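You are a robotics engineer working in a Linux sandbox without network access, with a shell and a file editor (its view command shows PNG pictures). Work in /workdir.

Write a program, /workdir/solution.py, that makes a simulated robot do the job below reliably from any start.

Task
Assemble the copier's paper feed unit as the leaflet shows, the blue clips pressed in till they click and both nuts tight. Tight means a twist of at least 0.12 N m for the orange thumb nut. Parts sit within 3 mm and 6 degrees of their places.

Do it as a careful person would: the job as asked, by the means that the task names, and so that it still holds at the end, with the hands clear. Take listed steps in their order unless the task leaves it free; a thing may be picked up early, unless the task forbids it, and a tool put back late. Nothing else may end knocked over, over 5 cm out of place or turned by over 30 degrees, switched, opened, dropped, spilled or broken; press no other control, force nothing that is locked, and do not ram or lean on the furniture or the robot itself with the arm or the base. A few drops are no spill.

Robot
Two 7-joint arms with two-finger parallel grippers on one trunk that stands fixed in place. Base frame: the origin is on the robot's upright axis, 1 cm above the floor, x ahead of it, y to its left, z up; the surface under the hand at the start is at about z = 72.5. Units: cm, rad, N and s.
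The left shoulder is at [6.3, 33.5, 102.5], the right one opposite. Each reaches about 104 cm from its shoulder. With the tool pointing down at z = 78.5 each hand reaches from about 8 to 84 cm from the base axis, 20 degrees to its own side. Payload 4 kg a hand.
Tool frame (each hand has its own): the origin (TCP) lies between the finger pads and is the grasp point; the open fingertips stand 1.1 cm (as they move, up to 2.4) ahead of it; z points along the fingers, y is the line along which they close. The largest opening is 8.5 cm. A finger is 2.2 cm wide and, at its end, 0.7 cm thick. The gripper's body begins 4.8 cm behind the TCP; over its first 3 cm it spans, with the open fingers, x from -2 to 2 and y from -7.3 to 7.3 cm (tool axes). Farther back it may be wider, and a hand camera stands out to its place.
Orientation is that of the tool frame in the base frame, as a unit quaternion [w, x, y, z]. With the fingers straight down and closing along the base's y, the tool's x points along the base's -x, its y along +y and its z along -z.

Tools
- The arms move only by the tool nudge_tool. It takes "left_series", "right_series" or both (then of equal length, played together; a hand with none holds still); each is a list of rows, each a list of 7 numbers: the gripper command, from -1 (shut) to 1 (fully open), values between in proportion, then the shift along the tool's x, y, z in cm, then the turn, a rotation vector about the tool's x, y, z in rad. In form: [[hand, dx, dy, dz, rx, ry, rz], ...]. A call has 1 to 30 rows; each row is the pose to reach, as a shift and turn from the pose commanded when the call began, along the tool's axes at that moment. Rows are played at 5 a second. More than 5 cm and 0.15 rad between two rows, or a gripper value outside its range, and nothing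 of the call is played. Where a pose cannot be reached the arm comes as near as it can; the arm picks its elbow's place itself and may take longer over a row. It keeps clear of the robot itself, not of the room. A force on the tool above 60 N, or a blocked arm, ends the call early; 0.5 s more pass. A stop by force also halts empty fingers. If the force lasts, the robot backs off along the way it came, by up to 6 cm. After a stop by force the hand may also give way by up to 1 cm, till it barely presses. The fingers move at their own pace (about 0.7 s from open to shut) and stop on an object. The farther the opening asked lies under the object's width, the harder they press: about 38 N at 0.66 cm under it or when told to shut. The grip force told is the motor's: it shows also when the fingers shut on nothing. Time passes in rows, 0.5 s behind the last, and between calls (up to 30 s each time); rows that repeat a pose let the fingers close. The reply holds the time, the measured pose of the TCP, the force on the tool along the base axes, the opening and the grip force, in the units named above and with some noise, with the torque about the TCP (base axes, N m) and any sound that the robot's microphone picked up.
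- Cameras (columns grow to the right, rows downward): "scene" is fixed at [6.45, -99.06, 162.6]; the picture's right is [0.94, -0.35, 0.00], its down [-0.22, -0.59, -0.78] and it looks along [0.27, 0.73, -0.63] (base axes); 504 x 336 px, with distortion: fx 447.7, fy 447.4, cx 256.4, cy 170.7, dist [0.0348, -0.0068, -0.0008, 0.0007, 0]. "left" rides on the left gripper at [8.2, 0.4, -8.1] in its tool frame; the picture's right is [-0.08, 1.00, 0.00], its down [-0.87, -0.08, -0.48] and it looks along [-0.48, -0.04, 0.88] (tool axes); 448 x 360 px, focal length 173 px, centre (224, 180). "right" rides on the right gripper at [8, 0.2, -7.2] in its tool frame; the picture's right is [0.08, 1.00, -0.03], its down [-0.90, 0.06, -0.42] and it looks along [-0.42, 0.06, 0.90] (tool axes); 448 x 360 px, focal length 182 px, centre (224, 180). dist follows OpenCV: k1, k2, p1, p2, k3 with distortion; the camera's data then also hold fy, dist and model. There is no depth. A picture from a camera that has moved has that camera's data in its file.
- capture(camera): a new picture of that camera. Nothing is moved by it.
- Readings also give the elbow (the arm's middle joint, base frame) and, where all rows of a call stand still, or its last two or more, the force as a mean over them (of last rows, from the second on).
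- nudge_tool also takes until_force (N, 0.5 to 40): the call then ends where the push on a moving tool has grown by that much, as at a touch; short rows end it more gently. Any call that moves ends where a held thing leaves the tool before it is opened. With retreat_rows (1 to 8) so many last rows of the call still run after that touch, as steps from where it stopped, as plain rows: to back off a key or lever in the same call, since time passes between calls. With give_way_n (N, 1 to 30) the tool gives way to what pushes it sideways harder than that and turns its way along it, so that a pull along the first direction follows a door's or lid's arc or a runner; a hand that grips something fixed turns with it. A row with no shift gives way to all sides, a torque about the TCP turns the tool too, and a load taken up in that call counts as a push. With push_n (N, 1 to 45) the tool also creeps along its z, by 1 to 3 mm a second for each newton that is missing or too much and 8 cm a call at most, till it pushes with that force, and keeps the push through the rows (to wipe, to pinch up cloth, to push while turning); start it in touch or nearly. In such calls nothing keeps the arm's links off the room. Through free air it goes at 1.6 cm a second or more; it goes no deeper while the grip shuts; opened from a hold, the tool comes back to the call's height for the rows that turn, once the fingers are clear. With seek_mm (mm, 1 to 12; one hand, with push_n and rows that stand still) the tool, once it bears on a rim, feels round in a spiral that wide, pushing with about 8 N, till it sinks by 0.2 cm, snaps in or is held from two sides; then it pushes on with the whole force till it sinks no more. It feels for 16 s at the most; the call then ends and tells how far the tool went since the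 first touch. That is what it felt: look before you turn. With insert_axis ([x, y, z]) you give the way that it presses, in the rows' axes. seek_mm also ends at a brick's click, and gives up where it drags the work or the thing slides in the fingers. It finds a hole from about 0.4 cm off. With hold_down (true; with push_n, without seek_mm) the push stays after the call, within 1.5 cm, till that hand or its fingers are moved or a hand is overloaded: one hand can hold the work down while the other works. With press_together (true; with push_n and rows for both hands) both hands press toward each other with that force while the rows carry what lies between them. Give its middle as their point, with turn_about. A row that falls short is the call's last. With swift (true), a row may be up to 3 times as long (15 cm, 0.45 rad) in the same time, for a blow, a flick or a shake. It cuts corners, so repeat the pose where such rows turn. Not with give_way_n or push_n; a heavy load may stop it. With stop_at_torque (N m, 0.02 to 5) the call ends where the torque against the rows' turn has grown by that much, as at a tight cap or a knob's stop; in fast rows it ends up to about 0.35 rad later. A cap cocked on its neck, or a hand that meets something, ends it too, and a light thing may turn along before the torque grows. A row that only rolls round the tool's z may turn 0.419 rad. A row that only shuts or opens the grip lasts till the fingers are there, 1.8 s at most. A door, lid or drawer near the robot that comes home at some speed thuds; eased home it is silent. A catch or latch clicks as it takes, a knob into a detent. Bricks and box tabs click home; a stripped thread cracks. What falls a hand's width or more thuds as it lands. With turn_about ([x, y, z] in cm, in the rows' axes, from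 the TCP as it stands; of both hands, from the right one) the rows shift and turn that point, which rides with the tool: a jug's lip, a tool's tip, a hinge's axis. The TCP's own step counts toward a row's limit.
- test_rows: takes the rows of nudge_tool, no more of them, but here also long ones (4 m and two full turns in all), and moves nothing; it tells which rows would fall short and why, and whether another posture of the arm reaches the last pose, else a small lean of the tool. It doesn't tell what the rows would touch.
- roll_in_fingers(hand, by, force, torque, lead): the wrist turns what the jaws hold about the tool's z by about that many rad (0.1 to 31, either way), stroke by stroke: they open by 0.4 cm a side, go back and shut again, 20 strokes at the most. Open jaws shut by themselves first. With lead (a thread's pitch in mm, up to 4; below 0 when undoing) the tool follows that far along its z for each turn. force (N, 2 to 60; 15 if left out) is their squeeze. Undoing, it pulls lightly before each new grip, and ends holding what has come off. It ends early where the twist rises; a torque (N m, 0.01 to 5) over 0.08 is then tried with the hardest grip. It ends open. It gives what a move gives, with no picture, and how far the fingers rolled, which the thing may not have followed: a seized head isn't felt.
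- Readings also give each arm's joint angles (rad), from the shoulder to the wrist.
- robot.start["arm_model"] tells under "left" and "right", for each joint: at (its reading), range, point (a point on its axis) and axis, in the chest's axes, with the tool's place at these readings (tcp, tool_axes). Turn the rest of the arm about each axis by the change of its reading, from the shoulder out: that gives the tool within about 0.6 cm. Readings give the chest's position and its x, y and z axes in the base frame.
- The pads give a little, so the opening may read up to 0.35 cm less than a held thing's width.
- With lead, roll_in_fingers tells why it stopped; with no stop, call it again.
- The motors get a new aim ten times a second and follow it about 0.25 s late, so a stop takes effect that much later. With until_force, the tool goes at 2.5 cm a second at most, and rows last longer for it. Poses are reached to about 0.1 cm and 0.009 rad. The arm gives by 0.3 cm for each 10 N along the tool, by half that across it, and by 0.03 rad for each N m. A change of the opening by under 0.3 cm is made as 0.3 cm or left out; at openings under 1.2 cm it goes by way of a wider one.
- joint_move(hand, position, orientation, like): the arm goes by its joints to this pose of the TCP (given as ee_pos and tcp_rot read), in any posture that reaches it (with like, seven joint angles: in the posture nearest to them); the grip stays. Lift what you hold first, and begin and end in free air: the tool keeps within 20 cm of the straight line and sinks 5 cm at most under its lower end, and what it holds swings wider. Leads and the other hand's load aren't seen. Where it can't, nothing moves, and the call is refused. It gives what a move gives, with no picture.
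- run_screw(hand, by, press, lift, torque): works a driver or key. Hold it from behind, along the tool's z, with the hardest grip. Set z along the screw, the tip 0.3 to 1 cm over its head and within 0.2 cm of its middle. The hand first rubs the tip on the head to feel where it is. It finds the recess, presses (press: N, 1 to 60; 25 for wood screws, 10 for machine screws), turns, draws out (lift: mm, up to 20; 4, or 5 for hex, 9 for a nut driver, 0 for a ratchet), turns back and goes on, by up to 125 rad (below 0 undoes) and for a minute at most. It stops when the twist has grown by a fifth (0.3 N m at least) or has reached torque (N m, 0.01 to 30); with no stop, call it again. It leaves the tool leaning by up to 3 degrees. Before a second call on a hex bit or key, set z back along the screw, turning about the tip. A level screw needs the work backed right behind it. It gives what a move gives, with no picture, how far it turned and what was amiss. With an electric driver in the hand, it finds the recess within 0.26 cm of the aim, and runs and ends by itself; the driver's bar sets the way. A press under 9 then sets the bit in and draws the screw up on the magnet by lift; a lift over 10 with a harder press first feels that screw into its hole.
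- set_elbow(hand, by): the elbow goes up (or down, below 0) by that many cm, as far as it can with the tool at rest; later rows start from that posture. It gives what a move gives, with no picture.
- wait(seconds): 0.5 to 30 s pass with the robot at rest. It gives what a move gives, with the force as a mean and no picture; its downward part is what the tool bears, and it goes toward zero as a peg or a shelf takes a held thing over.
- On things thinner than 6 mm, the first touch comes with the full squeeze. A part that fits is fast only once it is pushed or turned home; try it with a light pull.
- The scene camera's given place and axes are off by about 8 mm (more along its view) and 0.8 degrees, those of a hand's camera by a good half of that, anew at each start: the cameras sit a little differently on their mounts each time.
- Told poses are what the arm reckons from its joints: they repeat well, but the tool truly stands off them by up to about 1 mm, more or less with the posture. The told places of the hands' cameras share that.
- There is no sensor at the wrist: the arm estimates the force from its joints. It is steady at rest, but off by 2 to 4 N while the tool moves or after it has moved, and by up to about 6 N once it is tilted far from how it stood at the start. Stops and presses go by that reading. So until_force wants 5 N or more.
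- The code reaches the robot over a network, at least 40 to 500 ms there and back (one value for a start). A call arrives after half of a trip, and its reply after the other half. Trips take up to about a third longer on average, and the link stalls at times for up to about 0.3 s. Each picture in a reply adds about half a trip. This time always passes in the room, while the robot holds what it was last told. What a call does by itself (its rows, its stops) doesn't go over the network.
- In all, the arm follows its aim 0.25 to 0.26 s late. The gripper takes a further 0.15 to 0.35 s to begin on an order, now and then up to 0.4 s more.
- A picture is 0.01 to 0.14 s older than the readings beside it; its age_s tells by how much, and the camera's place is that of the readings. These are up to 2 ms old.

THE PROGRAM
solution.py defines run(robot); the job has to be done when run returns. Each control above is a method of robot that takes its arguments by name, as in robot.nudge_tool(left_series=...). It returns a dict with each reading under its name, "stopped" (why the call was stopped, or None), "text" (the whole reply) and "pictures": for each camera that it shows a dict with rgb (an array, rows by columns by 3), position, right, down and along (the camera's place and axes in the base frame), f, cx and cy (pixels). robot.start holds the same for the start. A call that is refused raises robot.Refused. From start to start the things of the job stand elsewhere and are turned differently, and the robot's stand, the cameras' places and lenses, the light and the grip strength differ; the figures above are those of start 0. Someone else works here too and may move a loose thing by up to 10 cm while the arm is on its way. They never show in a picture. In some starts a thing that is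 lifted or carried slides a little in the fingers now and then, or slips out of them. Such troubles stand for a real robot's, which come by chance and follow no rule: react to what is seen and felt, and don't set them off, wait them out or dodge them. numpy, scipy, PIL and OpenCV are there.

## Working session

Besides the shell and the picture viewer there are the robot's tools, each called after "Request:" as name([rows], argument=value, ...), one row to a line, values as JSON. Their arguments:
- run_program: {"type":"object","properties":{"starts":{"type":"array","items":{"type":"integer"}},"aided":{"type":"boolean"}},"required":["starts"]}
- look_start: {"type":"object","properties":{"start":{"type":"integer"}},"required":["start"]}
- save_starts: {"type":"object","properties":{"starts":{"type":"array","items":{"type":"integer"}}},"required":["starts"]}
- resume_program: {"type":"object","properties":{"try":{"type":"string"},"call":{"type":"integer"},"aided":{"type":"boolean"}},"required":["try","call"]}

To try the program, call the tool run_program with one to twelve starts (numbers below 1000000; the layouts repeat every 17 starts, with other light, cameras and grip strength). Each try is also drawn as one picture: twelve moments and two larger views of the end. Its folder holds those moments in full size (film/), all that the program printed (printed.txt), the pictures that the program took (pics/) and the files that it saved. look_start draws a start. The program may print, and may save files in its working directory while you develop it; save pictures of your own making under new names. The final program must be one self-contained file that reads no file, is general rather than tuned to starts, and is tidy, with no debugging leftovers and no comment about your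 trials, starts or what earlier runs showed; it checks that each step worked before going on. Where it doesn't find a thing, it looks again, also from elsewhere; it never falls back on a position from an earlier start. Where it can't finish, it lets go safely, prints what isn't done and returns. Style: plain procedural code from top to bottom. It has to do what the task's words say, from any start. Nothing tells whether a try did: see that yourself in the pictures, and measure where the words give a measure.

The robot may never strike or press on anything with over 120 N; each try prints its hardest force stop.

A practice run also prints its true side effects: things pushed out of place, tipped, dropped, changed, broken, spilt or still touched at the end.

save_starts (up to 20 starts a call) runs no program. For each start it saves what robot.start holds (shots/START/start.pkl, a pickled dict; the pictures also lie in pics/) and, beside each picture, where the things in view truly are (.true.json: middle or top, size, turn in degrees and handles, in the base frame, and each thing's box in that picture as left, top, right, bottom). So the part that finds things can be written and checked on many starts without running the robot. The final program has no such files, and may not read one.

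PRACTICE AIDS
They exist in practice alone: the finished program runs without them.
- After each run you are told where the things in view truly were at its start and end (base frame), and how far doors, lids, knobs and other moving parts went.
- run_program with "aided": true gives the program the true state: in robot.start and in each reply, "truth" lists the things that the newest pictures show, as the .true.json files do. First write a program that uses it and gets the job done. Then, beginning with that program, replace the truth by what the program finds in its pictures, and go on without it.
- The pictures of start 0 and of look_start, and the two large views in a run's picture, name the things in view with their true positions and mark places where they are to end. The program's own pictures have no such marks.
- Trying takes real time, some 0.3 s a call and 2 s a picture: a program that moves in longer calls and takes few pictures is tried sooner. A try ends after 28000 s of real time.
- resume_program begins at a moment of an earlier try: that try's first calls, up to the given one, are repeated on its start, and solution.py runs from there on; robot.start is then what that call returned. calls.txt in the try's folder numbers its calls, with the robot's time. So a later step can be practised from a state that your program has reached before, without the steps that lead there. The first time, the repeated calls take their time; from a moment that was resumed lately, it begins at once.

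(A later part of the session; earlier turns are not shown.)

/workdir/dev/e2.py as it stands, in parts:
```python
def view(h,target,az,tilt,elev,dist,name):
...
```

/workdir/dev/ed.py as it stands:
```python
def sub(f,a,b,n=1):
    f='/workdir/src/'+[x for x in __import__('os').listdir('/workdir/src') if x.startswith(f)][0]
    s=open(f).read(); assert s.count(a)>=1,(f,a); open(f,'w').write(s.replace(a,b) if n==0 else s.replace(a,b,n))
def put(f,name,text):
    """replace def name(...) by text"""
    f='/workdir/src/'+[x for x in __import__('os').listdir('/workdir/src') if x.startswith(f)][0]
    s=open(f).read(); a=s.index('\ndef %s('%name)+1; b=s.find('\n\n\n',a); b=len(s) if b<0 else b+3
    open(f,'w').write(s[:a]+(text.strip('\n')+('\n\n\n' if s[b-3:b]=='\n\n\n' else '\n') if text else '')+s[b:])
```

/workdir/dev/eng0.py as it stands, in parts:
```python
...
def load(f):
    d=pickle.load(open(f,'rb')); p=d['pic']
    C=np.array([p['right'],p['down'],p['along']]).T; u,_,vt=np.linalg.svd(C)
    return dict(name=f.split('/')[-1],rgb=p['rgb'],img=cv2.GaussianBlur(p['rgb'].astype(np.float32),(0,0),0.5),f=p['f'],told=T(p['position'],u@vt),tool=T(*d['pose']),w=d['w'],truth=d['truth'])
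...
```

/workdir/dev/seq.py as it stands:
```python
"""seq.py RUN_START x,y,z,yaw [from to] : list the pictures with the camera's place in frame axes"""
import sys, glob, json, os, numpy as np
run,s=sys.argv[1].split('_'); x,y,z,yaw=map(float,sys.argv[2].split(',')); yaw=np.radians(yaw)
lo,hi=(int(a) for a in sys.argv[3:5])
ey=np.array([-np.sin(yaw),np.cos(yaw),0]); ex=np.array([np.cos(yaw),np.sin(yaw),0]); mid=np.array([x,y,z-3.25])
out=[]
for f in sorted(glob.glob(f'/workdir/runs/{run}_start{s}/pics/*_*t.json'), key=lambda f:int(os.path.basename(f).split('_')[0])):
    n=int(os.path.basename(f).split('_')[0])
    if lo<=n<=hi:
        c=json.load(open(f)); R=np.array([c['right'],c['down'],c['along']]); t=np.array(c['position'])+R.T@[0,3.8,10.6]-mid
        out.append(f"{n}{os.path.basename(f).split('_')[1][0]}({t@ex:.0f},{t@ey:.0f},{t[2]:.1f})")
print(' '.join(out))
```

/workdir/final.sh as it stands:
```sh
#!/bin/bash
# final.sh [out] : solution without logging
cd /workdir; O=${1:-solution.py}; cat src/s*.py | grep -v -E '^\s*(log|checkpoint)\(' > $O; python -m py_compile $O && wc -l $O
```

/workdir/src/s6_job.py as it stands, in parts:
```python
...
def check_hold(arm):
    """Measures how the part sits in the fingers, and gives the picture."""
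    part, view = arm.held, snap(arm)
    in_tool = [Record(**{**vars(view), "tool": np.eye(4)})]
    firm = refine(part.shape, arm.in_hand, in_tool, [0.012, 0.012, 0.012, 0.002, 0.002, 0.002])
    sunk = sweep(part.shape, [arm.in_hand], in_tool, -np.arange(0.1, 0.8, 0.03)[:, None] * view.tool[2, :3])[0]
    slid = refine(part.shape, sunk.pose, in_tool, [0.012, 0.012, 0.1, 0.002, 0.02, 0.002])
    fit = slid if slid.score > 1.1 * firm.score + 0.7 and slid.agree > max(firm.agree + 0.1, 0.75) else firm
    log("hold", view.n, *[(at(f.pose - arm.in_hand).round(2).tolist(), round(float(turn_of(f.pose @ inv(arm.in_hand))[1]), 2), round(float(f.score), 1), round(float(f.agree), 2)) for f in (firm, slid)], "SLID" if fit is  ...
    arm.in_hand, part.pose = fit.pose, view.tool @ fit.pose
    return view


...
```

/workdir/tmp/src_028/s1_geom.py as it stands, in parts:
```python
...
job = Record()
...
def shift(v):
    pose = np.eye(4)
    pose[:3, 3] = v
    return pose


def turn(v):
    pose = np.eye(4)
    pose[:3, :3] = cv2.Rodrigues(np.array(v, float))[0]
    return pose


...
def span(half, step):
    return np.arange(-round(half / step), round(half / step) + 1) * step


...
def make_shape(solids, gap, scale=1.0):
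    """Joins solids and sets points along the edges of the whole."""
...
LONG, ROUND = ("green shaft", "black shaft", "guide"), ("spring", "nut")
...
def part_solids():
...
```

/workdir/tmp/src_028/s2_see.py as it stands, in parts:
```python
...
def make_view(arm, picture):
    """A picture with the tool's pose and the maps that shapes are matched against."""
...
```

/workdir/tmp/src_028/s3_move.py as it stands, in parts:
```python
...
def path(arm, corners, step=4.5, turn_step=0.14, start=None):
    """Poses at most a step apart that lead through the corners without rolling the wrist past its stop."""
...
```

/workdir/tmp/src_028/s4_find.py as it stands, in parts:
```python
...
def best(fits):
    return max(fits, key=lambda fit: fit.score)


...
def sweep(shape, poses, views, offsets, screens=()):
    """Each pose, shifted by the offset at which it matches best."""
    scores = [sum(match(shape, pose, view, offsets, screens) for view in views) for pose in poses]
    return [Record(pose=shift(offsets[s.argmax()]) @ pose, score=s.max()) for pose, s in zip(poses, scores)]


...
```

```bash
cd /workdir && cp -r src tmp/src_030 && cd dev && cat > e_.py <<'E'
from ed import *
sub('s6','''    sunk = sweep(part.shape, [arm.in_hand], in_tool, -np.arange(0.1, 0.8, 0.03)[:, None] * view.tool[2, :3])[0]
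''','''    most_tilt, least_slide, least_agree = (0.15, -0.1, 0.55) if part.kind in LONG else (0, 0.1, 0.75)
    pivot = shift(Z * arm.in_hand[2, 3])
    tilted = [pivot @ turn(Y * tilt) @ inv(pivot) @ arm.in_hand for tilt in span(most_tilt, 0.015)]
    sunk = best(sweep(part.shape, tilted, in_tool, -np.arange(least_slide, 0.8, 0.03)[:, None] * view.tool[2, :3]))
''')
sub('s6','max(firm.agree + 0.1, 0.75) else firm','max(firm.agree + 0.1, least_agree) else firm')
E
python e_.py && cd .. && cat src/s*.py > tmp/cur.py && cat > dev/t_hold.py <<'E'
import sys, glob, json, pickle, re, numpy as np, cv2
sys.path.insert(0,'/workdir/tmp')
import cur
from cur import *
out=[]
cur.log=lambda *a: out.append(a); cur.truly=lambda p:''
def test(d,pic,name,always=False):
    job.parts=[]; job.scale=d['frame'][1]; job.frame=Record(pose=d['frame'][0]); arm=Record(**{'offset':np.zeros(3),**d['arm']}); job.reply=d['reply']
    kind=d['held']['kind']; key=(kind,round(job.scale,3))
    if key not in shapes: shapes[key]=make_shape(part_solids()[kind],0.25,job.scale)
    arm.held=Record(**d['held'],shape=shapes[key]); v=make_view(arm,pic); v.n=0; cur.snap=lambda a:v
    check_hold(arm)
    if always or out[-1][4]: print(name,kind,*out[-1][2:5])
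shapes={}
for s,kind,ns in [(307,'green shaft',(300,302,317,320,361,363)),(311,'green shaft',(302,304,317,320,360,362)),(313,'black shaft',(330,332,347,349,388,390))]:
    for f in sorted(glob.glob(f'/workdir/runs/031_start{s}/v*.pkl'))[::-1]:
        d=pickle.load(open(f,'rb'))
        if d['held'] and d['held']['kind']==kind: break
    for n in ns:
        f=glob.glob(f'/workdir/runs/030_start{s}/pics/{n}_*t.json')[0]; p=json.load(open(f)); p['rgb']=cv2.imread(f[:-4]+'png')[...,::-1]
        test(d,p,f'30_{s}:{n}',True)
print('--- recorded holds that are now taken as slid'); out.clear()
for r in sorted(glob.glob('/workdir/runs/02[3-8]_*')+glob.glob('/workdir/runs/031_*')):
    for n in re.findall(r' hold (\d+) ',open(r+'/log.txt').read()):
        try: d=pickle.load(open(r+'/v%03d.pkl'%int(n),'rb'))
        except FileNotFoundError: continue
        if d['held']['kind'] in LONG: test(d,d['pic'],r[-12:]+':'+n)
print(len(out),'holds')
E
timeout 550 python dev/t_hold.py
```

```text
30_307:300 green shaft ([-0.04, 0.0, 0.01], 0.0, 12.8, 0.6) ([-0.02, 0.0, 0.02], 0.09, 12.3, 0.47) 
30_307:302 green shaft ([0.02, 0.01, -0.01], -0.0, 9.4, 0.46) ([-0.04, 0.02, 0.1], -0.09, 10.8, 0.57) 
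30_307:317 green shaft ([-0.01, 0.0, 0.01], -0.0, 9.2, 0.42) ([-0.02, 0.0, -0.02], -0.03, 11.8, 0.53) 
30_307:320 green shaft ([0.01, 0.01, -0.0], -0.0, 9.5, 0.46) ([0.01, 0.01, -0.12], -0.05, 11.8, 0.56) SLID
30_307:361 green shaft ([-0.04, 0.0, 0.01], 0.0, 11.8, 0.44) ([-0.03, 0.01, 0.07], 0.01, 12.5, 0.5) 
30_307:363 green shaft ([-0.04, 0.01, 0.01], 0.0, 11.1, 0.49) ([-0.01, 0.0, 0.12], 0.09, 14.0, 0.44) 
30_311:302 green shaft ([0.0, 0.01, -0.0], -0.0, 8.1, 0.59) ([-0.0, 0.01, 0.02], -0.09, 13.6, 0.68) 
30_311:304 green shaft ([0.0, 0.01, -0.0], -0.0, 7.2, 0.53) ([-0.0, 0.0, 0.05], -0.1, 15.6, 0.69) SLID
30_311:317 green shaft ([-0.0, 0.01, 0.0], -0.0, 7.7, 0.5) ([-0.0, 0.0, 0.05], -0.09, 14.4, 0.69) SLID
30_311:320 green shaft ([0.01, 0.01, -0.0], -0.0, 8.5, 0.55) ([-0.0, 0.0, 0.05], -0.09, 13.7, 0.68) SLID
30_311:360 green shaft ([0.01, 0.0, 0.02], 0.0, 12.6, 0.69) ([0.01, 0.0, 0.09], 0.01, 14.2, 0.75) 
30_311:362 green shaft ([0.01, -0.0, 0.02], 0.0, 14.3, 0.62) ([0.01, -0.0, 0.09], 0.01, 15.3, 0.67) 
30_313:330 black shaft ([0.03, 0.0, -0.01], 0.0, 8.0, 0.55) ([0.05, 0.0, 0.14], 0.06, 9.3, 0.76) 
30_313:332 black shaft ([0.03, -0.0, -0.01], 0.0, 8.9, 0.6) ([0.03, -0.0, 0.24], 0.07, 8.9, 0.72) 
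30_313:347 black shaft ([0.04, 0.0, -0.0], 0.0, 8.5, 0.59) ([0.05, 0.0, 0.21], 0.07, 11.0, 0.78) SLID
30_313:349 black shaft ([0.04, -0.0, -0.0], 0.0, 8.7, 0.64) ([0.05, -0.0, 0.22], 0.07, 10.3, 0.74) 
30_313:388 black shaft ([0.03, -0.0, 0.0], 0.0, 9.3, 0.7) ([0.04, -0.0, 0.12], 0.03, 7.4, 0.64) 
30_313:390 black shaft ([0.02, -0.0, 0.0], 0.0, 9.2, 0.75) ([0.03, -0.0, 0.16], 0.04, 7.5, 0.66) 
--- recorded holds that are now taken as slid
024_start108:83 green shaft ([0.01, 0.01, -0.01], -0.0, 8.2, 0.54) ([0.0, 0.01, -0.32], -0.0, 11.9, 0.73) SLID
024_start108:84 green shaft ([0.01, -0.0, -0.01], -0.0, 9.4, 0.59) ([0.01, -0.0, -0.17], -0.02, 12.6, 0.7) SLID
025_start112:106 green shaft ([-0.06, -0.0, -0.0], 0.0, 10.5, 0.67) ([-0.06, -0.0, -0.06], 0.01, 15.3, 0.79) SLID
026_start106:100 green shaft ([-0.02, 0.0, -0.01], -0.0, 9.5, 0.66) ([-0.01, 0.0, -0.16], -0.01, 12.4, 0.76) SLID
026_start117:271 guide ([-0.0, -0.0, 0.01], -0.0, 11.7, 0.77) ([-0.01, -0.01, 0.13], -0.02, 13.7, 0.9) SLID
210 holds
```

```bash
cd /workdir && for a in 024_start108:83 025_start112:106 026_start106:100 026_start117:271; do echo "== $a"; grep -A7 " hold ${a#*:} " runs/${a%:*}/log.txt | grep -E "hold|lowered|ring" | sed -E 's/\(\[.*\)//' | cut -c1-120; done
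```

```text
== 024_start108:83
395 c314 hold 83   T[0.0, -0.0, 0.2] t10
396 c316 hold 84   T[0.0, -0.0, 0.2] t10
401 c318 lowered [ 0.039 -0.084 -0.101]
== 025_start112:106
692 c437 hold 106  SLID T[-0.0, 0.1, -0.1] t149
694 c439 hold 107   T[-0.0, 0.2, -0.1] t149
698 c441 lowered [-0.031 -0.022  0.064]
== 026_start106:100
510 c389 hold 100  SLID T[0.0, 0.1, 0.0] t53
511 c391 hold 101   T[-0.0, 0.1, 0.0] t53
515 c393 lowered [ 0.003 -0.005 -0.017]
== 026_start117:271
1904 c1085 hold 271  SLID T[-0.0, 0.0, -0.1] t0
1910 c1087 lowered [-0.042 -0.034  0.087]
```

```bash
cd /workdir && ./final.sh && awk 'length>120' solution.py | wc -l && md5sum solution.py && cp solution.py tmp/solution_032.py && cp -r src tmp/src_032 && diff tmp/solution_030.py solution.py
```

```text
1678 solution.py
0
4d5fda8c53e04964b197cfa3254885dd  solution.py
1448c1448,1451
<     sunk = sweep(part.shape, [arm.in_hand], in_tool, -np.arange(0.1, 0.8, 0.03)[:, None] * view.tool[2, :3])[0]
---
>     most_tilt, least_slide, least_agree = (0.15, -0.1, 0.55) if part.kind in LONG else (0, 0.1, 0.75)
>     pivot = shift(Z * arm.in_hand[2, 3])
>     tilted = [pivot @ turn(Y * tilt) @ inv(pivot) @ arm.in_hand for tilt in span(most_tilt, 0.015)]
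>     sunk = best(sweep(part.shape, tilted, in_tool, -np.arange(least_slide, 0.8, 0.03)[:, None] * view.tool[2, :3]))
1450c1453
<     fit = slid if slid.score > 1.1 * firm.score + 0.7 and slid.agree > max(firm.agree + 0.1, 0.75) else firm
---
>     fit = slid if slid.score > 1.1 * firm.score + 0.7 and slid.agree > max(firm.agree + 0.1, least_agree) else firm
```

Request:
run_program(starts=[314,315,316,317,318,319,320,321], aided=false)

```text
start 314: the program ran to its end; ended at 1223 s after 656 calls; force stops 0; side effects: none; picture: runs/032_start314/film.png
truly, at the start (base frame, cm): pad spring middle [42.0, -2.4, 74.5], turned 62.0 degrees; cork separation pad middle [39.3, -6.8, 75.0], turned -85.0 degrees; white bearing middle [29.8, 8.4, 74.2], turned 92.0 degrees; white bearing middle [29.7, 0.4, 74.1], turned -33.0 degrees; white bearing middle [41.6, -24.8, 74.8], turned -112.0 degrees; white bearing middle [51.2, -23.1, 74.8], turned 129.0 degrees; green pick roller shaft middle [56.5, 23.7, 76.6], turned 95.0 degrees; black transport roller shaft middle [60.6, -27.5, 76.6], turned -85.0 degrees; paper guide middle [49.6, 21.3, 75.3], turned -85.0 degrees; blue bearing clip middle [32.8, 6.8, 74.6], turned 148.0 degrees; blue bearing clip middle [31.3, 16.0, 74.6], turned -61.0 degrees; blue bearing clip middle [38.4, -25.9, 74.6], turned 10.0 degrees; blue bearing clip middle [60.9, -9.7, 74.6], turned -164.0 degrees; orange thumb nut middle [56.6, -35.4, 74.6], turned -9.0 degrees; orange thumb nut middle [33.3, -4.0, 74.6], turned 86.0 degrees; feed unit frame middle [49.5, -2.2, 77.1], turned -85.0 degrees
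truly, at the end (base frame, cm): cork separation pad middle [47.3, -2.4, 75.9], turned -85.0 degrees; white bearing middle [46.5, 6.6, 77.1], turned 95.0 degrees; white bearing middle [48.1, -11.5, 77.1], turned 95.0 degrees; green pick roller shaft middle [47.4, -2.8, 77.5], turned -85.0 degrees; black transport roller shaft middle [51.9, -2.5, 77.5], turned -85.0 degrees; paper guide middle [49.6, -2.3, 79.6], turned -85.0 degrees; blue bearing clip middle [48.1, -11.5, 78.9], turned 95.0 degrees; blue bearing clip middle [52.6, -11.1, 78.9], turned 95.0 degrees; blue bearing clip middle [46.5, 6.6, 78.9], turned -85.0 degrees; blue bearing clip middle [51.0, 7.0, 78.9], turned -85.0 degrees; orange thumb nut middle [49.0, 4.2, 80.2], turned -152.0 degrees; orange thumb nut middle [50.1, -8.7, 80.2], turned -41.0 degrees
The feed unit is assembled.

start 315: the program ran to its end; ended at 1508 s after 748 calls; force stops 0; side effects: none; picture: runs/032_start315/film.png
truly, at the start (base frame, cm): pad spring middle [34.1, 6.8, 73.7], turned -101.0 degrees; cork separation pad middle [34.6, -7.9, 74.1], turned -93.0 degrees; white bearing middle [28.8, -1.5, 74.0], turned -157.0 degrees; white bearing middle [32.0, 12.4, 74.0], turned 129.0 degrees; white bearing middle [44.0, -42.0, 74.0], turned -35.0 degrees; white bearing middle [58.0, -12.0, 74.0], turned 169.0 degrees; green pick roller shaft middle [55.4, 19.2, 75.7], turned 87.0 degrees; black transport roller shaft middle [52.4, -30.7, 75.7], turned -93.0 degrees; paper guide middle [48.2, 18.8, 74.5], turned 98.0 degrees; blue bearing clip middle [30.8, -16.9, 73.8], turned -176.0 degrees; blue bearing clip middle [30.6, 20.8, 73.8], turned 65.0 degrees; blue bearing clip middle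 [28.7, 2.7, 73.8], turned -119.0 degrees; blue bearing clip middle [24.9, -14.8, 73.5], turned 172.0 degrees; orange thumb nut middle [56.6, -0.1, 73.8], turned -8.0 degrees; orange thumb nut middle [46.4, -21.4, 73.8], turned -14.0 degrees; feed unit leaflet middle [72.1, -6.4, 85.8], turned -93.0 degrees
truly, at the end (base frame, cm): white bearing middle [43.4, 4.0, 76.2], turned -93.0 degrees; white bearing middle [47.9, 3.8, 76.2], turned 87.0 degrees; white bearing middle [42.4, -13.6, 76.2], turned -93.0 degrees; white bearing middle [46.8, -13.9, 76.2], turned 86.0 degrees; green pick roller shaft middle [42.9, -5.2, 76.7], turned -94.0 degrees; black transport roller shaft middle [47.3, -5.5, 76.7], turned -94.0 degrees; paper guide middle [45.2, -4.9, 78.7], turned 87.0 degrees; blue bearing clip middle [47.9, 3.8, 78.0], turned -93.0 degrees; blue bearing clip middle [42.4, -13.6, 78.0], turned -93.0 degrees; blue bearing clip middle [43.4, 4.1, 78.0], turned 87.0 degrees; blue bearing clip middle [46.8, -13.9, 78.0], turned -94.0 degrees; orange thumb nut middle [45.5, 1.4, 79.2], turned -56.0 degrees; orange thumb nut middle [44.8, -11.2, 79.2], turned -73.0 degrees
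Setback: the clip slipped.
Setback: the fingers missed the clip.
Setback: the nut has moved.
Setback: the nut has moved.
The feed unit is assembled.

start 316: the program ran to its end; ended at 1438 s after 634 calls; force stops 0; side effects: none; picture: runs/032_start316/film.png
truly, at the start (base frame, cm): pad spring middle [50.1, 8.5, 75.1], turned 94.0 degrees; cork separation pad middle [49.2, -4.2, 75.6], turned -84.0 degrees; white bearing middle [41.7, 20.9, 75.4], turned -127.0 degrees; white bearing middle [41.2, 13.3, 75.4], turned 167.0 degrees; white bearing middle [72.9, -11.6, 75.4], turned 109.0 degrees; white bearing middle [46.5, -19.5, 75.4], turned 129.0 degrees; green pick roller shaft middle [65.9, 26.9, 77.2], turned -84.0 degrees; black transport roller shaft middle [71.0, -24.5, 77.2], turned -84.0 degrees; paper guide middle [58.0, 23.0, 76.0], turned 112.0 degrees; blue bearing clip middle [44.8, 1.6, 75.2], turned 48.0 degrees; blue bearing clip middle [42.8, 9.6, 75.2], turned 135.0 degrees; blue bearing clip middle [73.7, -0.8, 75.2], turned 75.0 degrees; blue bearing clip middle [43.6, -27.9, 74.7], turned -174.0 degrees; orange thumb nut middle [67.8, -11.3, 75.2], turned 34.0 degrees; orange thumb nut middle [68.9, 6.6, 75.2], turned -93.0 degrees; feed unit frame middle [59.3, 0.7, 77.7], turned -84.0 degrees
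truly, at the end (base frame, cm): cork separation pad middle [57.1, 0.5, 76.5], turned -85.0 degrees; white bearing middle [56.1, 9.6, 77.7], turned 95.0 degrees; white bearing middle [62.5, -8.2, 77.7], turned 96.0 degrees; white bearing middle [57.9, -8.7, 77.7], turned 96.0 degrees; green pick roller shaft middle [57.1, 0.0, 78.2], turned -84.0 degrees; black transport roller shaft middle [61.6, 0.4, 78.2], turned -84.0 degrees; paper guide middle [59.4, 0.7, 80.3], turned 96.0 degrees; blue bearing clip middle [62.5, -8.2, 79.6], turned -85.0 degrees; blue bearing clip middle [57.9, -8.7, 79.6], turned -84.0 degrees; blue bearing clip middle [60.8, 10.0, 79.6], turned -84.0 degrees; blue bearing clip middle [56.2, 9.6, 79.6], turned -85.0 degrees; orange thumb nut middle [60.0, -5.9, 80.8], turned 0.0 degrees; orange thumb nut middle [58.7, 7.2, 80.8], turned -130.0 degrees
Setback: the fingers met something beside the clip.
The feed unit is assembled.

start 317: the program ran to its end; ended at 1426 s after 655 calls; force stops 0; side effects: none; picture: runs/032_start317/film.png
truly, at the start (base frame, cm): pad spring middle [38.5, 3.4, 74.4], turned -156.0 degrees; cork separation pad middle [38.7, -7.3, 74.9], turned -90.0 degrees; white bearing middle [32.2, -6.9, 74.7], turned -172.0 degrees; white bearing middle [37.2, 25.4, 74.7], turned 42.0 degrees; white bearing middle [58.7, -11.4, 74.7], turned -95.0 degrees; white bearing middle [62.0, -16.9, 74.7], turned -68.0 degrees; green pick roller shaft middle [58.6, 21.8, 76.5], turned -90.0 degrees; black transport roller shaft middle [58.2, -29.9, 76.5], turned -90.0 degrees; paper guide middle [50.3, 21.8, 75.1], turned -116.0 degrees; blue bearing clip middle [36.9, -13.1, 74.5], turned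 25.0 degrees; blue bearing clip middle [34.3, 1.8, 74.5], turned -106.0 degrees; blue bearing clip middle [57.9, -2.0, 74.5], turned 28.0 degrees; blue bearing clip middle [31.7, -28.1, 74.5], turned 138.0 degrees; orange thumb nut middle [36.2, -19.5, 74.6], turned 87.0 degrees; orange thumb nut middle [49.1, -24.8, 74.6], turned 92.0 degrees; feed unit frame middle [49.3, -3.5, 77.1], turned -90.0 degrees
truly, at the end (base frame, cm): cork separation pad middle [47.0, -3.5, 75.9], turned -91.0 degrees; white bearing middle [46.9, -12.7, 77.0], turned 89.0 degrees; white bearing middle [47.1, 5.6, 77.0], turned 89.0 degrees; white bearing middle [51.7, 5.6, 77.0], turned -91.0 degrees; green pick roller shaft middle [47.0, -4.0, 77.5], turned -91.0 degrees; black transport roller shaft middle [51.6, -4.0, 77.5], turned -91.0 degrees; paper guide middle [49.4, -3.6, 79.6], turned -91.0 degrees; blue bearing clip middle [51.7, 5.6, 78.9], turned 89.0 degrees; blue bearing clip middle [51.5, -12.7, 78.9], turned 89.0 degrees; blue bearing clip middle [46.9, -12.7, 78.9], turned 90.0 degrees; blue bearing clip middle [47.1, 5.6, 78.9], turned 90.0 degrees; orange thumb nut middle [49.4, 3.0, 80.2], turned 16.0 degrees; orange thumb nut middle [49.2, -10.1, 80.2], turned 20.0 degrees
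Setback: the fingers missed the clip.
The feed unit is assembled.

start 318: the program ran to its end; ended at 1476 s after 627 calls; force stops 0; side effects: none; picture: runs/032_start318/film.png
truly, at the start (base frame, cm): pad spring middle [42.0, -0.9, 74.8], turned 180.0 degrees; cork separation pad middle [43.2, -5.0, 75.2], turned -93.0 degrees; white bearing middle [38.0, 12.8, 75.1], turned 171.0 degrees; white bearing middle [44.0, 12.2, 75.1], turned 172.0 degrees; white bearing middle [35.7, -31.1, 75.1], turned -16.0 degrees; white bearing middle [63.9, -4.1, 75.1], turned 105.0 degrees; green pick roller shaft middle [64.1, 23.4, 76.9], turned -93.0 degrees; black transport roller shaft middle [61.8, -28.2, 76.9], turned -93.0 degrees; paper guide middle [56.9, 21.9, 75.6], turned -93.0 degrees; blue bearing clip middle [39.9, 16.7, 74.9], turned -7.0 degrees; blue bearing clip middle [42.0, 26.4, 74.9], turned -172.0 degrees; blue bearing clip middle [34.4, -14.7, 74.3], turned -2.0 degrees; blue bearing clip middle [38.2, -20.8, 74.9], turned 127.0 degrees; orange thumb nut middle [39.7, -12.4, 74.9], turned -141.0 degrees; orange thumb nut middle [66.2, -9.1, 74.9], turned 155.0 degrees; feed unit frame middle [53.9, -1.6, 77.4], turned -93.0 degrees
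truly, at the end (base frame, cm): white bearing middle [52.1, 7.7, 77.4], turned -93.0 degrees; white bearing middle [51.2, -10.6, 77.4], turned -93.0 degrees; white bearing middle [55.8, -10.9, 77.4], turned 87.0 degrees; green pick roller shaft middle [51.7, -1.9, 77.8], turned -93.0 degrees; black transport roller shaft middle [56.2, -2.1, 77.8], turned -93.0 degrees; paper guide middle [54.0, -1.6, 80.0], turned -93.0 degrees; blue bearing clip middle [56.7, 7.5, 79.2], turned 87.0 degrees; blue bearing clip middle [52.1, 7.7, 79.2], turned 87.0 degrees; blue bearing clip middle [51.2, -10.6, 79.2], turned -93.0 degrees; blue bearing clip middle [55.8, -10.8, 79.2], turned 87.0 degrees; orange thumb nut middle [53.6, -8.1, 80.5], turned 56.0 degrees; orange thumb nut middle [54.3, 5.0, 80.5], turned 14.0 degrees
The feed unit is assembled.

start 319: the program ran to its end; ended at 1519 s after 697 calls; force stops 0; side effects: none; picture: runs/032_start319/film.png
truly, at the start (base frame, cm): pad spring middle [60.3, 6.2, 75.2], turned -45.0 degrees; cork separation pad middle [57.1, -3.8, 75.7], turned -96.0 degrees; white bearing middle [55.0, 18.9, 75.5], turned -65.0 degrees; white bearing middle [56.2, 11.6, 75.5], turned -169.0 degrees; white bearing middle [74.8, -9.8, 75.5], turned 20.0 degrees; white bearing middle [67.8, -34.7, 75.5], turned 120.0 degrees; green pick roller shaft middle [79.1, 22.0, 77.3], turned 84.0 degrees; black transport roller shaft middle [73.5, -27.4, 77.3], turned -96.0 degrees; paper guide middle [72.0, 21.1, 76.1], turned -96.0 degrees; blue bearing clip middle [55.7, 30.0, 75.3], turned 177.0 degrees; blue bearing clip middle [82.1, -0.4, 75.3], turned -172.0 degrees; blue bearing clip middle [68.6, -25.6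, 75.3], turned -28.0 degrees; blue bearing clip middle [60.1, -25.5, 75.6], turned 2.0 degrees; orange thumb nut middle [49.5, -13.0, 75.4], turned 172.0 degrees; orange thumb nut middle [59.9, -15.0, 75.4], turned 93.0 degrees; feed unit frame middle [67.6, -1.3, 77.8], turned -96.0 degrees
truly, at the end (base frame, cm): white bearing middle [66.5, 7.8, 77.7], turned -97.0 degrees; white bearing middle [70.8, 7.3, 77.7], turned -97.0 degrees; white bearing middle [68.8, -10.2, 77.7], turned -97.0 degrees; white bearing middle [64.5, -9.7, 77.7], turned 83.0 degrees; green pick roller shaft middle [65.4, -1.4, 78.2], turned -97.0 degrees; black transport roller shaft middle [69.7, -1.9, 78.2], turned -97.0 degrees; paper guide middle [67.7, -1.2, 80.2], turned -97.0 degrees; blue bearing clip middle [66.5, 7.8, 79.5], turned -96.0 degrees; blue bearing clip middle [64.4, -9.7, 79.5], turned 84.0 degrees; blue bearing clip middle [70.9, 7.3, 79.5], turned 84.0 degrees; blue bearing clip middle [68.9, -10.2, 79.5], turned -96.0 degrees; orange thumb nut middle [66.9, -7.5, 80.7], turned 73.0 degrees; orange thumb nut middle [68.4, 5.0, 80.7], turned -15.0 degrees
truly, parts that move: blue mailer left front ear turns from 90 (shut) to 0 (open) degrees: -0 at the start, -0 to -0 on the way, -0 at the end
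Setback: the black shaft slipped.
Setback: the clip slipped.
The feed unit is assembled.

start 320: the program ran to its end; ended at 1286 s after 685 calls; force stops 0; side effects: none; picture: runs/032_start320/film.png
truly, at the start (base frame, cm): pad spring middle [36.7, 17.6, 75.2], turned 119.0 degrees; cork separation pad middle [36.0, 3.6, 75.7], turned -87.0 degrees; white bearing middle [56.6, 16.2, 75.5], turned 89.0 degrees; white bearing middle [59.5, 18.6, 75.5], turned 84.0 degrees; white bearing middle [30.9, -6.1, 75.5], turned -64.0 degrees; white bearing middle [31.3, 5.2, 75.5], turned 60.0 degrees; green pick roller shaft middle [54.6, 34.5, 77.3], turned -87.0 degrees; black transport roller shaft middle [57.2, -18.2, 77.3], turned -87.0 degrees; paper guide middle [47.3, 32.3, 76.1], turned -87.0 degrees; blue bearing clip middle [27.8, 32.2, 75.3], turned 84.0 degrees; blue bearing clip middle [27.0, 15.6, 75.1], turned -151.0 degrees; blue bearing clip middle [55.8, 4.6, 75.3], turned 34.0 degrees; blue bearing clip middle [30.9, -2.5, 75.3], turned 130.0 degrees; orange thumb nut middle [30.4, -13.3, 75.3], turned -67.0 degrees; orange thumb nut middle [45.4, -9.5, 75.3], turned -32.0 degrees; feed unit frame middle [46.6, 8.1, 77.9], turned -87.0 degrees
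truly, at the end (base frame, cm): white bearing middle [49.5, -1.2, 77.8], turned 93.0 degrees; white bearing middle [48.5, 17.5, 77.8], turned 93.0 degrees; white bearing middle [44.8, -1.4, 77.8], turned -87.0 degrees; white bearing middle [43.7, 17.3, 77.8], turned 93.0 degrees; green pick roller shaft middle [44.3, 7.5, 78.3], turned -87.0 degrees; black transport roller shaft middle [49.0, 7.7, 78.3], turned -87.0 degrees; paper guide middle [46.7, 8.0, 80.5], turned -87.0 degrees; blue bearing clip middle [49.5, -1.2, 79.7], turned 93.0 degrees; blue bearing clip middle [44.7, -1.4, 79.7], turned 93.0 degrees; blue bearing clip middle [48.5, 17.5, 79.7], turned -87.0 degrees; blue bearing clip middle [43.7, 17.3, 79.7], turned -87.0 degrees; orange thumb nut middle [46.9, 1.4, 81.0], turned 65.0 degrees; orange thumb nut middle [46.2, 14.8, 81.0], turned 119.0 degrees
Setback: the spring slipped.
Setback: the spring is not where it was.
The feed unit is assembled.

start 321: the program ran to its end; ended at 1372 s after 688 calls; force stops 0; side effects: none; picture: runs/032_start321/film.png
truly, at the start (base frame, cm): pad spring middle [38.9, -5.7, 75.1], turned -167.0 degrees; cork separation pad middle [34.5, 1.4, 75.6], turned -83.0 degrees; white bearing middle [28.0, 26.9, 75.4], turned 116.0 degrees; white bearing middle [28.6, 21.1, 75.4], turned -66.0 degrees; white bearing middle [60.2, -9.9, 75.4], turned -89.0 degrees; white bearing middle [27.4, 11.0, 75.4], turned 106.0 degrees; green pick roller shaft middle [50.9, 33.1, 77.2], turned 97.0 degrees; black transport roller shaft middle [56.9, -18.8, 77.2], turned -83.0 degrees; paper guide middle [45.2, 29.8, 76.0], turned -91.0 degrees; blue bearing clip middle [22.8, 17.3, 74.6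], turned 168.0 degrees; blue bearing clip middle [52.7, 18.7, 75.2], turned -178.0 degrees; blue bearing clip middle [55.1, 3.0, 75.2], turned -37.0 degrees; blue bearing clip middle [31.0, -24.5, 75.2], turned 72.0 degrees; orange thumb nut middle [30.6, -3.9, 75.2], turned -168.0 degrees; orange thumb nut middle [46.1, -10.9, 75.2], turned 38.0 degrees; feed unit frame middle [44.7, 6.6, 77.8], turned -83.0 degrees
truly, at the end (base frame, cm): cork separation pad middle [42.5, 6.3, 76.5], turned -83.0 degrees; white bearing middle [41.4, 15.5, 77.7], turned -83.0 degrees; white bearing middle [48.2, -2.4, 77.7], turned -84.0 degrees; white bearing middle [43.5, -2.9, 77.7], turned 97.0 degrees; green pick roller shaft middle [42.5, 5.9, 78.2], turned -83.0 degrees; black transport roller shaft middle [47.1, 6.5, 78.2], turned -84.0 degrees; paper guide middle [44.8, 6.6, 80.3], turned -84.0 degrees; blue bearing clip middle [41.3, 15.5, 79.6], turned 97.0 degrees; blue bearing clip middle [46.0, 16.1, 79.6], turned 97.0 degrees; blue bearing clip middle [43.5, -2.9, 79.6], turned 97.0 degrees; blue bearing clip middle [48.1, -2.3, 79.6], turned -83.0 degrees; orange thumb nut middle [45.5, 0.0, 80.9], turned 100.0 degrees; orange thumb nut middle [44.0, 13.2, 80.9], turned -54.0 degrees
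The feed unit is assembled.
```

```bash
cd /workdir; md5sum solution.py
```

```text
4d5fda8c53e04964b197cfa3254885dd  solution.py
```

Request:
run_program(starts=[322,323,324,325,326], aided=false)

```text
start 322: the program ran to its end; ended at 1426 s after 696 calls; force stops 0; side effects: none; picture: runs/033_start322/film.png
truly, at the start (base frame, cm): pad spring middle [32.8, 5.9, 73.8], turned -116.0 degrees; cork separation pad middle [33.2, -4.9, 74.3], turned -94.0 degrees; white bearing middle [33.4, 27.1, 74.1], turned 71.0 degrees; white bearing middle [37.0, 15.8, 74.1], turned -125.0 degrees; white bearing middle [26.9, -0.6, 74.1], turned 58.0 degrees; white bearing middle [34.6, -14.3, 74.1], turned -164.0 degrees; green pick roller shaft middle [55.2, 23.3, 75.9], turned -94.0 degrees; black transport roller shaft middle [51.5, -29.0, 75.9], turned -94.0 degrees; paper guide middle [48.8, 21.6, 74.7], turned -103.0 degrees; blue bearing clip middle [59.4, 21.1, 73.9], turned -152.0 degrees; blue bearing clip middle [27.8, 6.7, 73.9], turned -108.0 degrees; blue bearing clip middle [55.0, 2.8, 73.9], turned -107.0 degrees; blue bearing clip middle [27.2, -22.0, 73.9], turned 152.0 degrees; orange thumb nut middle [40.4, -21.0, 73.9], turned -140.0 degrees; orange thumb nut middle [25.5, -29.3, 73.9], turned 90.0 degrees; feed unit leaflet middle [71.1, -3.7, 85.9], turned -94.0 degrees
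truly, at the end (base frame, cm): cork separation pad middle [41.9, -1.6, 75.2], turned -94.0 degrees; white bearing middle [41.2, -10.8, 76.4], turned 86.0 degrees; green pick roller shaft middle [41.9, -2.0, 76.9], turned -94.0 degrees; black transport roller shaft middle [46.6, -2.3, 76.9], turned -94.0 degrees; paper guide middle [44.2, -1.8, 79.1], turned -95.0 degrees; blue bearing clip middle [47.3, 7.3, 78.3], turned 86.0 degrees; blue bearing clip middle [42.6, 7.7, 78.3], turned 86.0 degrees; blue bearing clip middle [41.1, -10.8, 78.3], turned -95.0 degrees; blue bearing clip middle [45.8, -11.2, 78.3], turned -95.0 degrees; orange thumb nut middle [43.7, -8.4, 79.6], turned 99.0 degrees; orange thumb nut middle [44.7, 4.9, 79.6], turned -45.0 degrees
Setback: the nut has moved.
Setback: the nut is not where it was.
The feed unit is assembled.

start 323: the program ran to its end; ended at 1374 s after 600 calls; force stops 0; side effects: none; picture: runs/033_start323/film.png
truly, at the start (base frame, cm): pad spring middle [42.1, 3.9, 73.7], turned 156.0 degrees; cork separation pad middle [41.3, -5.4, 74.2], turned -84.0 degrees; white bearing middle [34.9, -2.3, 74.0], turned 171.0 degrees; white bearing middle [46.3, 20.3, 74.0], turned -160.0 degrees; white bearing middle [37.6, -9.5, 74.0], turned -149.0 degrees; white bearing middle [38.2, -32.0, 74.0], turned -6.0 degrees; green pick roller shaft middle [57.8, 26.0, 75.8], turned -84.0 degrees; black transport roller shaft middle [63.5, -25.7, 75.8], turned -84.0 degrees; paper guide middle [51.1, 25.0, 74.6], turned -91.0 degrees; blue bearing clip middle [32.9, 12.5, 73.8], turned 41.0 degrees; blue bearing clip middle [33.2, 28.7, 73.8], turned -97.0 degrees; blue bearing clip middle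 [38.3, 4.0, 73.8], turned 144.0 degrees; blue bearing clip middle [42.2, -34.9, 73.8], turned -105.0 degrees; orange thumb nut middle [58.5, 5.8, 73.8], turned 35.0 degrees; orange thumb nut middle [40.0, -20.9, 73.8], turned -166.0 degrees; feed unit frame middle [51.5, -0.4, 76.4], turned -84.0 degrees
truly, at the end (base frame, cm): cork separation pad middle [49.2, -0.6, 75.1], turned -84.0 degrees; white bearing middle [48.2, 8.5, 76.3], turned 97.0 degrees; white bearing middle [52.8, 9.0, 76.3], turned -84.0 degrees; white bearing middle [54.8, -9.4, 76.3], turned -84.0 degrees; white bearing middle [50.2, -9.9, 76.3], turned -84.0 degrees; green pick roller shaft middle [49.2, -1.1, 76.8], turned -84.0 degrees; black transport roller shaft middle [53.8, -0.6, 76.8], turned -84.0 degrees; paper guide middle [51.5, -0.5, 78.9], turned -84.0 degrees; blue bearing clip middle [50.2, -9.9, 78.2], turned 96.0 degrees; blue bearing clip middle [52.8, 9.0, 78.2], turned 96.0 degrees; blue bearing clip middle [48.2, 8.5, 78.2], turned 96.0 degrees; blue bearing clip middle [54.8, -9.4, 78.2], turned 96.0 degrees; orange thumb nut middle [50.8, 6.1, 79.5], turned -86.0 degrees; orange thumb nut middle [52.2, -7.0, 79.5], turned 87.0 degrees
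The feed unit is assembled.

start 324: the program ran to its end; ended at 1368 s after 1107 calls; force stops 0; side effects: none; picture: runs/033_start324/film.png
truly, at the start (base frame, cm): pad spring middle [36.5, -17.2, 74.8], turned 130.0 degrees; cork separation pad middle [35.3, -12.2, 75.2], turned -88.0 degrees; white bearing middle [32.6, -19.0, 75.1], turned -55.0 degrees; white bearing middle [56.7, 1.0, 75.1], turned -129.0 degrees; white bearing middle [28.9, -4.4, 75.1], turned 69.0 degrees; white bearing middle [57.2, -13.5, 75.1], turned -85.0 degrees; green pick roller shaft middle [53.8, 17.4, 76.9], turned 92.0 degrees; black transport roller shaft middle [55.6, -33.8, 76.9], turned -88.0 degrees; paper guide middle [47.9, 14.2, 75.6], turned 83.0 degrees; blue bearing clip middle [26.4, -17.5, 74.3], turned -9.0 degrees; blue bearing clip middle [26.3, 21.7, 74.7], turned 166.0 degrees; blue bearing clip middle [33.5, -38.7, 74.9], turned -52.0 degrees; blue bearing clip middle [30.7, -28.9, 74.9], turned 19.0 degrees; orange thumb nut middle [27.1, -11.9, 74.3], turned -64.0 degrees; orange thumb nut middle [50.7, -36.7, 74.9], turned -13.0 degrees; feed unit frame middle [45.6, -8.1, 77.4], turned -88.0 degrees
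truly, at the end (base frame, cm): cork separation pad middle [43.4, -8.1, 76.2], turned -88.0 degrees; white bearing middle [47.7, 1.1, 77.3], turned -88.0 degrees; white bearing middle [43.1, 0.9, 77.3], turned 92.0 degrees; white bearing middle [48.3, -17.0, 77.3], turned -89.0 degrees; green pick roller shaft middle [43.3, -8.6, 77.8], turned -88.0 degrees; black transport roller shaft middle [48.0, -8.4, 77.8], turned -89.0 degrees; paper guide middle [44.6, -8.1, 78.9], turned 92.0 degrees; blue bearing clip middle [47.7, 1.1, 79.2], turned -88.0 degrees; blue bearing clip middle [48.3, -17.0, 79.2], turned -88.0 degrees; blue bearing clip middle [43.1, 1.0, 79.2], turned -88.0 degrees; blue bearing clip middle [43.7, -17.2, 79.2], turned 91.0 degrees; orange thumb nut middle [27.1, -11.9, 74.3], turned -64.0 degrees; orange thumb nut middle [50.8, -36.6, 74.9], turned -13.0 degrees
Setback: the bearing slipped.
Setback: the guide slipped.
Setback: the guide is not where it was.
Setback: the guide is not where it was.
Setback: the guide is not where it was.
Setback: the guide is not where it was.
Setback: the guide is not where it was.
Setback: the guide is not where it was.
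Setback: the fingers met something beside the guide.
Setback: the guide has moved.
Not fitted: 1 x guide, 2 x nut (the guide has moved).

start 325: the program ran to its end; ended at 1271 s after 636 calls; force stops 0; side effects: none; picture: runs/033_start325/film.png
truly, at the start (base frame, cm): pad spring middle [39.8, -10.5, 74.3], turned 87.0 degrees; cork separation pad middle [39.2, -4.2, 74.8], turned -90.0 degrees; white bearing middle [62.8, 8.3, 74.6], turned -97.0 degrees; white bearing middle [30.9, 13.5, 74.4], turned 45.0 degrees; white bearing middle [35.6, -29.5, 74.6], turned -58.0 degrees; white bearing middle [40.2, -17.6, 74.6], turned -128.0 degrees; green pick roller shaft middle [59.1, 25.9, 76.5], turned 90.0 degrees; black transport roller shaft middle [59.6, -27.0, 76.5], turned -90.0 degrees; paper guide middle [51.1, 26.2, 75.2], turned 109.0 degrees; blue bearing clip middle [45.6, 15.9, 74.4], turned -143.0 degrees; blue bearing clip middle [36.3, 26.1, 74.4], turned -43.0 degrees; blue bearing clip middle [31.7, 10.7, 74.4], turned 78.0 degrees; blue bearing clip middle [32.0, -11.9, 74.4], turned -99.0 degrees; orange thumb nut middle [33.6, -14.8, 74.5], turned 77.0 degrees; orange thumb nut middle [52.0, -22.3, 74.5], turned -70.0 degrees; feed unit frame middle [50.0, -0.2, 77.1], turned -90.0 degrees
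truly, at the end (base frame, cm): green pick roller shaft middle [47.7, -0.6, 77.5], turned -90.0 degrees; black transport roller shaft middle [52.4, -0.6, 77.5], turned -90.0 degrees; paper guide middle [50.1, -0.3, 79.7], turned 90.0 degrees; blue bearing clip middle [47.8, -9.6, 78.9], turned 90.0 degrees; blue bearing clip middle [52.5, -9.6, 78.9], turned 90.0 degrees; blue bearing clip middle [47.6, 9.1, 78.9], turned 90.0 degrees; blue bearing clip middle [52.4, 9.2, 78.9], turned -90.0 degrees; orange thumb nut middle [50.1, -6.9, 80.2], turned 57.0 degrees; orange thumb nut middle [50.0, 6.5, 80.2], turned -90.0 degrees
Setback: the fingers missed the spring.
Setback: the clip slipped.
The feed unit is assembled.

start 326: the program ran to its end; ended at 1348 s after 646 calls; force stops 0; side effects: none; picture: runs/033_start326/film.png
truly, at the start (base frame, cm): cork separation pad middle [48.9, -6.8, 75.8], turned -92.0 degrees; white bearing middle [41.0, 22.2, 75.1], turned 0.0 degrees; white bearing middle [45.4, 26.1, 75.7], turned -43.0 degrees; white bearing middle [61.6, -39.3, 75.7], turned 108.0 degrees; white bearing middle [72.8, -15.9, 75.6], turned 39.0 degrees; green pick roller shaft middle [69.7, 22.2, 77.5], turned -92.0 degrees; black transport roller shaft middle [68.1, -30.0, 77.5], turned -92.0 degrees; paper guide middle [62.4, 20.6, 76.2], turned -92.0 degrees; blue bearing clip middle [42.0, -16.3, 75.4], turned -94.0 degrees; blue bearing clip middle [47.3, 11.1, 75.4], turned -66.0 degrees; blue bearing clip middle [45.1, -0.9, 75.4], turned -127.0 degrees; blue bearing clip middle [40.0, -25.6, 74.9], turned 179.0 degrees; orange thumb nut middle [72.3, -5.0, 75.5], turned -132.0 degrees; orange thumb nut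 middle [51.6, -26.0, 75.5], turned -49.0 degrees; feed unit frame middle [59.7, -3.2, 78.0], turned -92.0 degrees; feed unit job board middle [58.2, -3.1, 75.9], turned -92.0 degrees
truly, at the end (base frame, cm): white bearing middle [57.6, 6.1, 78.0], turned 89.0 degrees; white bearing middle [61.8, -12.5, 78.0], turned 89.0 degrees; green pick roller shaft middle [57.4, -3.6, 78.5], turned -91.0 degrees; black transport roller shaft middle [62.0, -3.7, 78.5], turned -91.0 degrees; paper guide middle [59.8, -3.2, 80.6], turned -91.0 degrees; blue bearing clip middle [57.6, 6.1, 79.9], turned -91.0 degrees; blue bearing clip middle [57.2, -12.4, 79.9], turned 88.0 degrees; blue bearing clip middle [62.3, 6.0, 79.9], turned 89.0 degrees; blue bearing clip middle [61.9, -12.5, 79.9], turned 88.0 degrees; orange thumb nut middle [59.9, 3.4, 81.2], turned -124.0 degrees; orange thumb nut middle [59.6, -9.8, 81.2], turned -53.0 degrees
Setback: the fingers met something beside the clip.
Setback: the fingers met something beside the clip.
The feed unit is assembled.
```

```bash
cd /workdir; python dev/seq.py 033_324 45.65,-8.1,77.4,-88 560 1400
```

```text
560r(15,-20,6.7) 563r(16,-11,6.5) 566r(18,-11,6.7) 572r(20,-14,4.4) 580r(22,-16,7.7) 583r(13,-16,7.6) 586r(18,-13,8.4) 593r(8,-2,9.5) 595r(8,-2,8.5) 608l(-35,-14,7.1) 611l(-27,-14,7.1) 622l(-28,-19,8.4) 628l(-26,-13,5.7) 635l(-22,-18,7.3) 638l(-31,-17,7.3) 642l(-33,-11,6.8) 649l(-15,-9,4.1) 656l(-6,-14,7.6) 659l(-15,-14,7.6) 663r(-11,-10,8.4) 671r(8,3,9.5) 673r(9,3,8.4) 690l(-17,-1,9.9) 693l(-26,-1,9.9) 696l(-23,2,9.5) 708r(5,-7,13.7) 711r(-6,-7,13.6) 714r(6,5,13.6) 717r(-6,5,13.6) 721l(-6,-19,13.1) 724l(-6,-5,13.0) 727l(-6,9,12.9) 730l(-20,9,13.0) 733l(-20,-5,13.0) 736l(-20,-19,13.0) 739l(-34,-19,13.0) 742l(-34,-5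,13.1) 745l(-34,9,13.0) 750r(7,-18,13.3) 753r(7,-4,13.3) 756r(7,10,13.3) 759r(21,10,13.4) 762r(21,-4,13.3) 765r(21,-18,13.3) 768r(35,-18,13.3) 771r(35,-4,13.3) 774r(35,10,13.3) 778l(-30,-17,5.5) 781l(-30,-27,5.4) 786l(-31,-24,12.8) 789l(-42,-24,12.8) 792l(-31,-19,13.3) 796l(-42,-18,13.4) 799l(-35,-22,8.5) 802l(-45,-22,8.5) 806l(-7,-19,13.1) 809l(-6,-5,13.0) 812l(-6,9,13.0) 815l(-20,9,13.1) 818l(-20,-5,13.0) 821l(-21,-19,13.0) 824l(-34,-19,13.0) 827l(-34,-5,13.0) 830l(-34,9,13.1) 834r(7,-18,13.2) 837r(7,-4,13.2) 840r(7,10,13.2) 843r(21,10,13.3) 846r(21,-4,13.4) 849r(21,-18,13.3) 853r(35,-18,13.3) 856r(35,-4,13.3) 859r(35,10,13.3) 863l(-31,-17,5.6) 866l(-31,-27,5.6) 871l(-6,-19,12.8) 874l(-7,-5,13.0) 877l(-6,8,13.1) 880l(-20,9,12.9) 883l(-20,-5,13.0) 886l(-21,-19,13.0) 889l(-35,-19,13.1) 892l(-34,-5,13.1) 895l(-34,9,13.0) 900r(7,-18,13.3) 903r(7,-4,13.4) 906r(7,10,13.2) 909r(21,10,13.3) 912r(21,-4,13.3) 915r(21,-18,13.2) 918r(35,-18,13.3) 921r(35,-5,13.3) 924r(35,10,13.3) 928l(-22,-17,6.7) 931l(-22,-27,6.8) 935l(-7,-19,13.0) 938l(-7,-5,12.9) 941l(-6,9,13.0) 944l(-20,9,13.0) 947l(-20,-5,13.1) 950l(-20,-19,13.0) 953l(-34,-19,13.1) 956l(-34,-5,13.0) 959l(-34,9,13.0) 964r(7,-18,13.2) 967r(7,-4,13.5) 970r(7,10,13.2) 973r(21,10,13.3) 976r(21,-4,13.3) 979r(21,-18,13.2) 982r(35,-18,13.2) 985r(35,-4,13.4) 988r(35,10,13.2) 992l(-51,-28,4.9) 995l(-51,-18,4.9) 999l(-6,-19,12.9) 1002l(-6,-5,13.1) 1005l(-6,9,13.0) 1008l(-20,9,13.1) 1011l(-20,-5,13.1) 1014l(-20,-19,13.0) 1017l(-34,-19,13.1) 1020l(-34,-5,13.0) 1023l(-34,9,13.0) 1027r(7,-18,13.2) 1031r(7,-4,13.3) 1034r(7,10,13.2) 1037r(21,10,13.3) 1040r(21,-4,13.3) 1043r(21,-18,13.4) 1046r(35,-18,13.3) 1049r(35,-4,13.3) 1052r(35,9,13.5) 1056l(-52,-27,5.7) 1059l(-52,-18,5.8) 1063l(-6,-19,12.9) 1066l(-7,-5,13.0) 1069l(-6,9,13.0) 1072l(-20,9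,13.1) 1075l(-20,-5,13.0) 1078l(-20,-19,13.0) 1081l(-34,-19,13.1) 1084l(-34,-5,13.0) 1087l(-34,9,12.9) 1091r(7,-18,13.3) 1094r(7,-4,13.4) 1097r(7,10,13.3) 1101r(21,10,13.3) 1104r(21,-4,13.3) 1107r(21,-18,13.2) 1110r(35,-18,13.2) 1113r(35,-4,13.4) 1116r(35,10,13.3) 1119r(-3,-7,14.0) 1122r(-11,-7,13.9) 1125r(-3,0,13.9) 1128r(-11,1,14.0) 1131r(11,-7,13.9) 1134r(3,-7,13.9) 1137r(11,0,13.9) 1140r(3,0,14.0) 1144r(4,-5,15.2) 1147r(-6,-4,15.1) 1151l(-1,-4,10.4) 1158r(5,-5,10.9) 1161r(-4,-5,11.0) 1164r(3,-3,9.2)
```

```bash
cd /workdir && python - <<'E'
import cv2, glob, numpy as np
def c(n):
    t=cv2.imread(glob.glob(f'runs/033_start324/pics/{n}_*t.png')[0]); cv2.putText(t,f'{n}',(2,14),0,.5,(0,0,255),1); return t[:300]
cv2.imwrite('tmp/a.png',np.vstack([np.hstack([c(n) for n in ns]) for ns in ((708,717,778),(928,992,1144),(1151,1158,1164))]))
E
```

```text
(no output)
```

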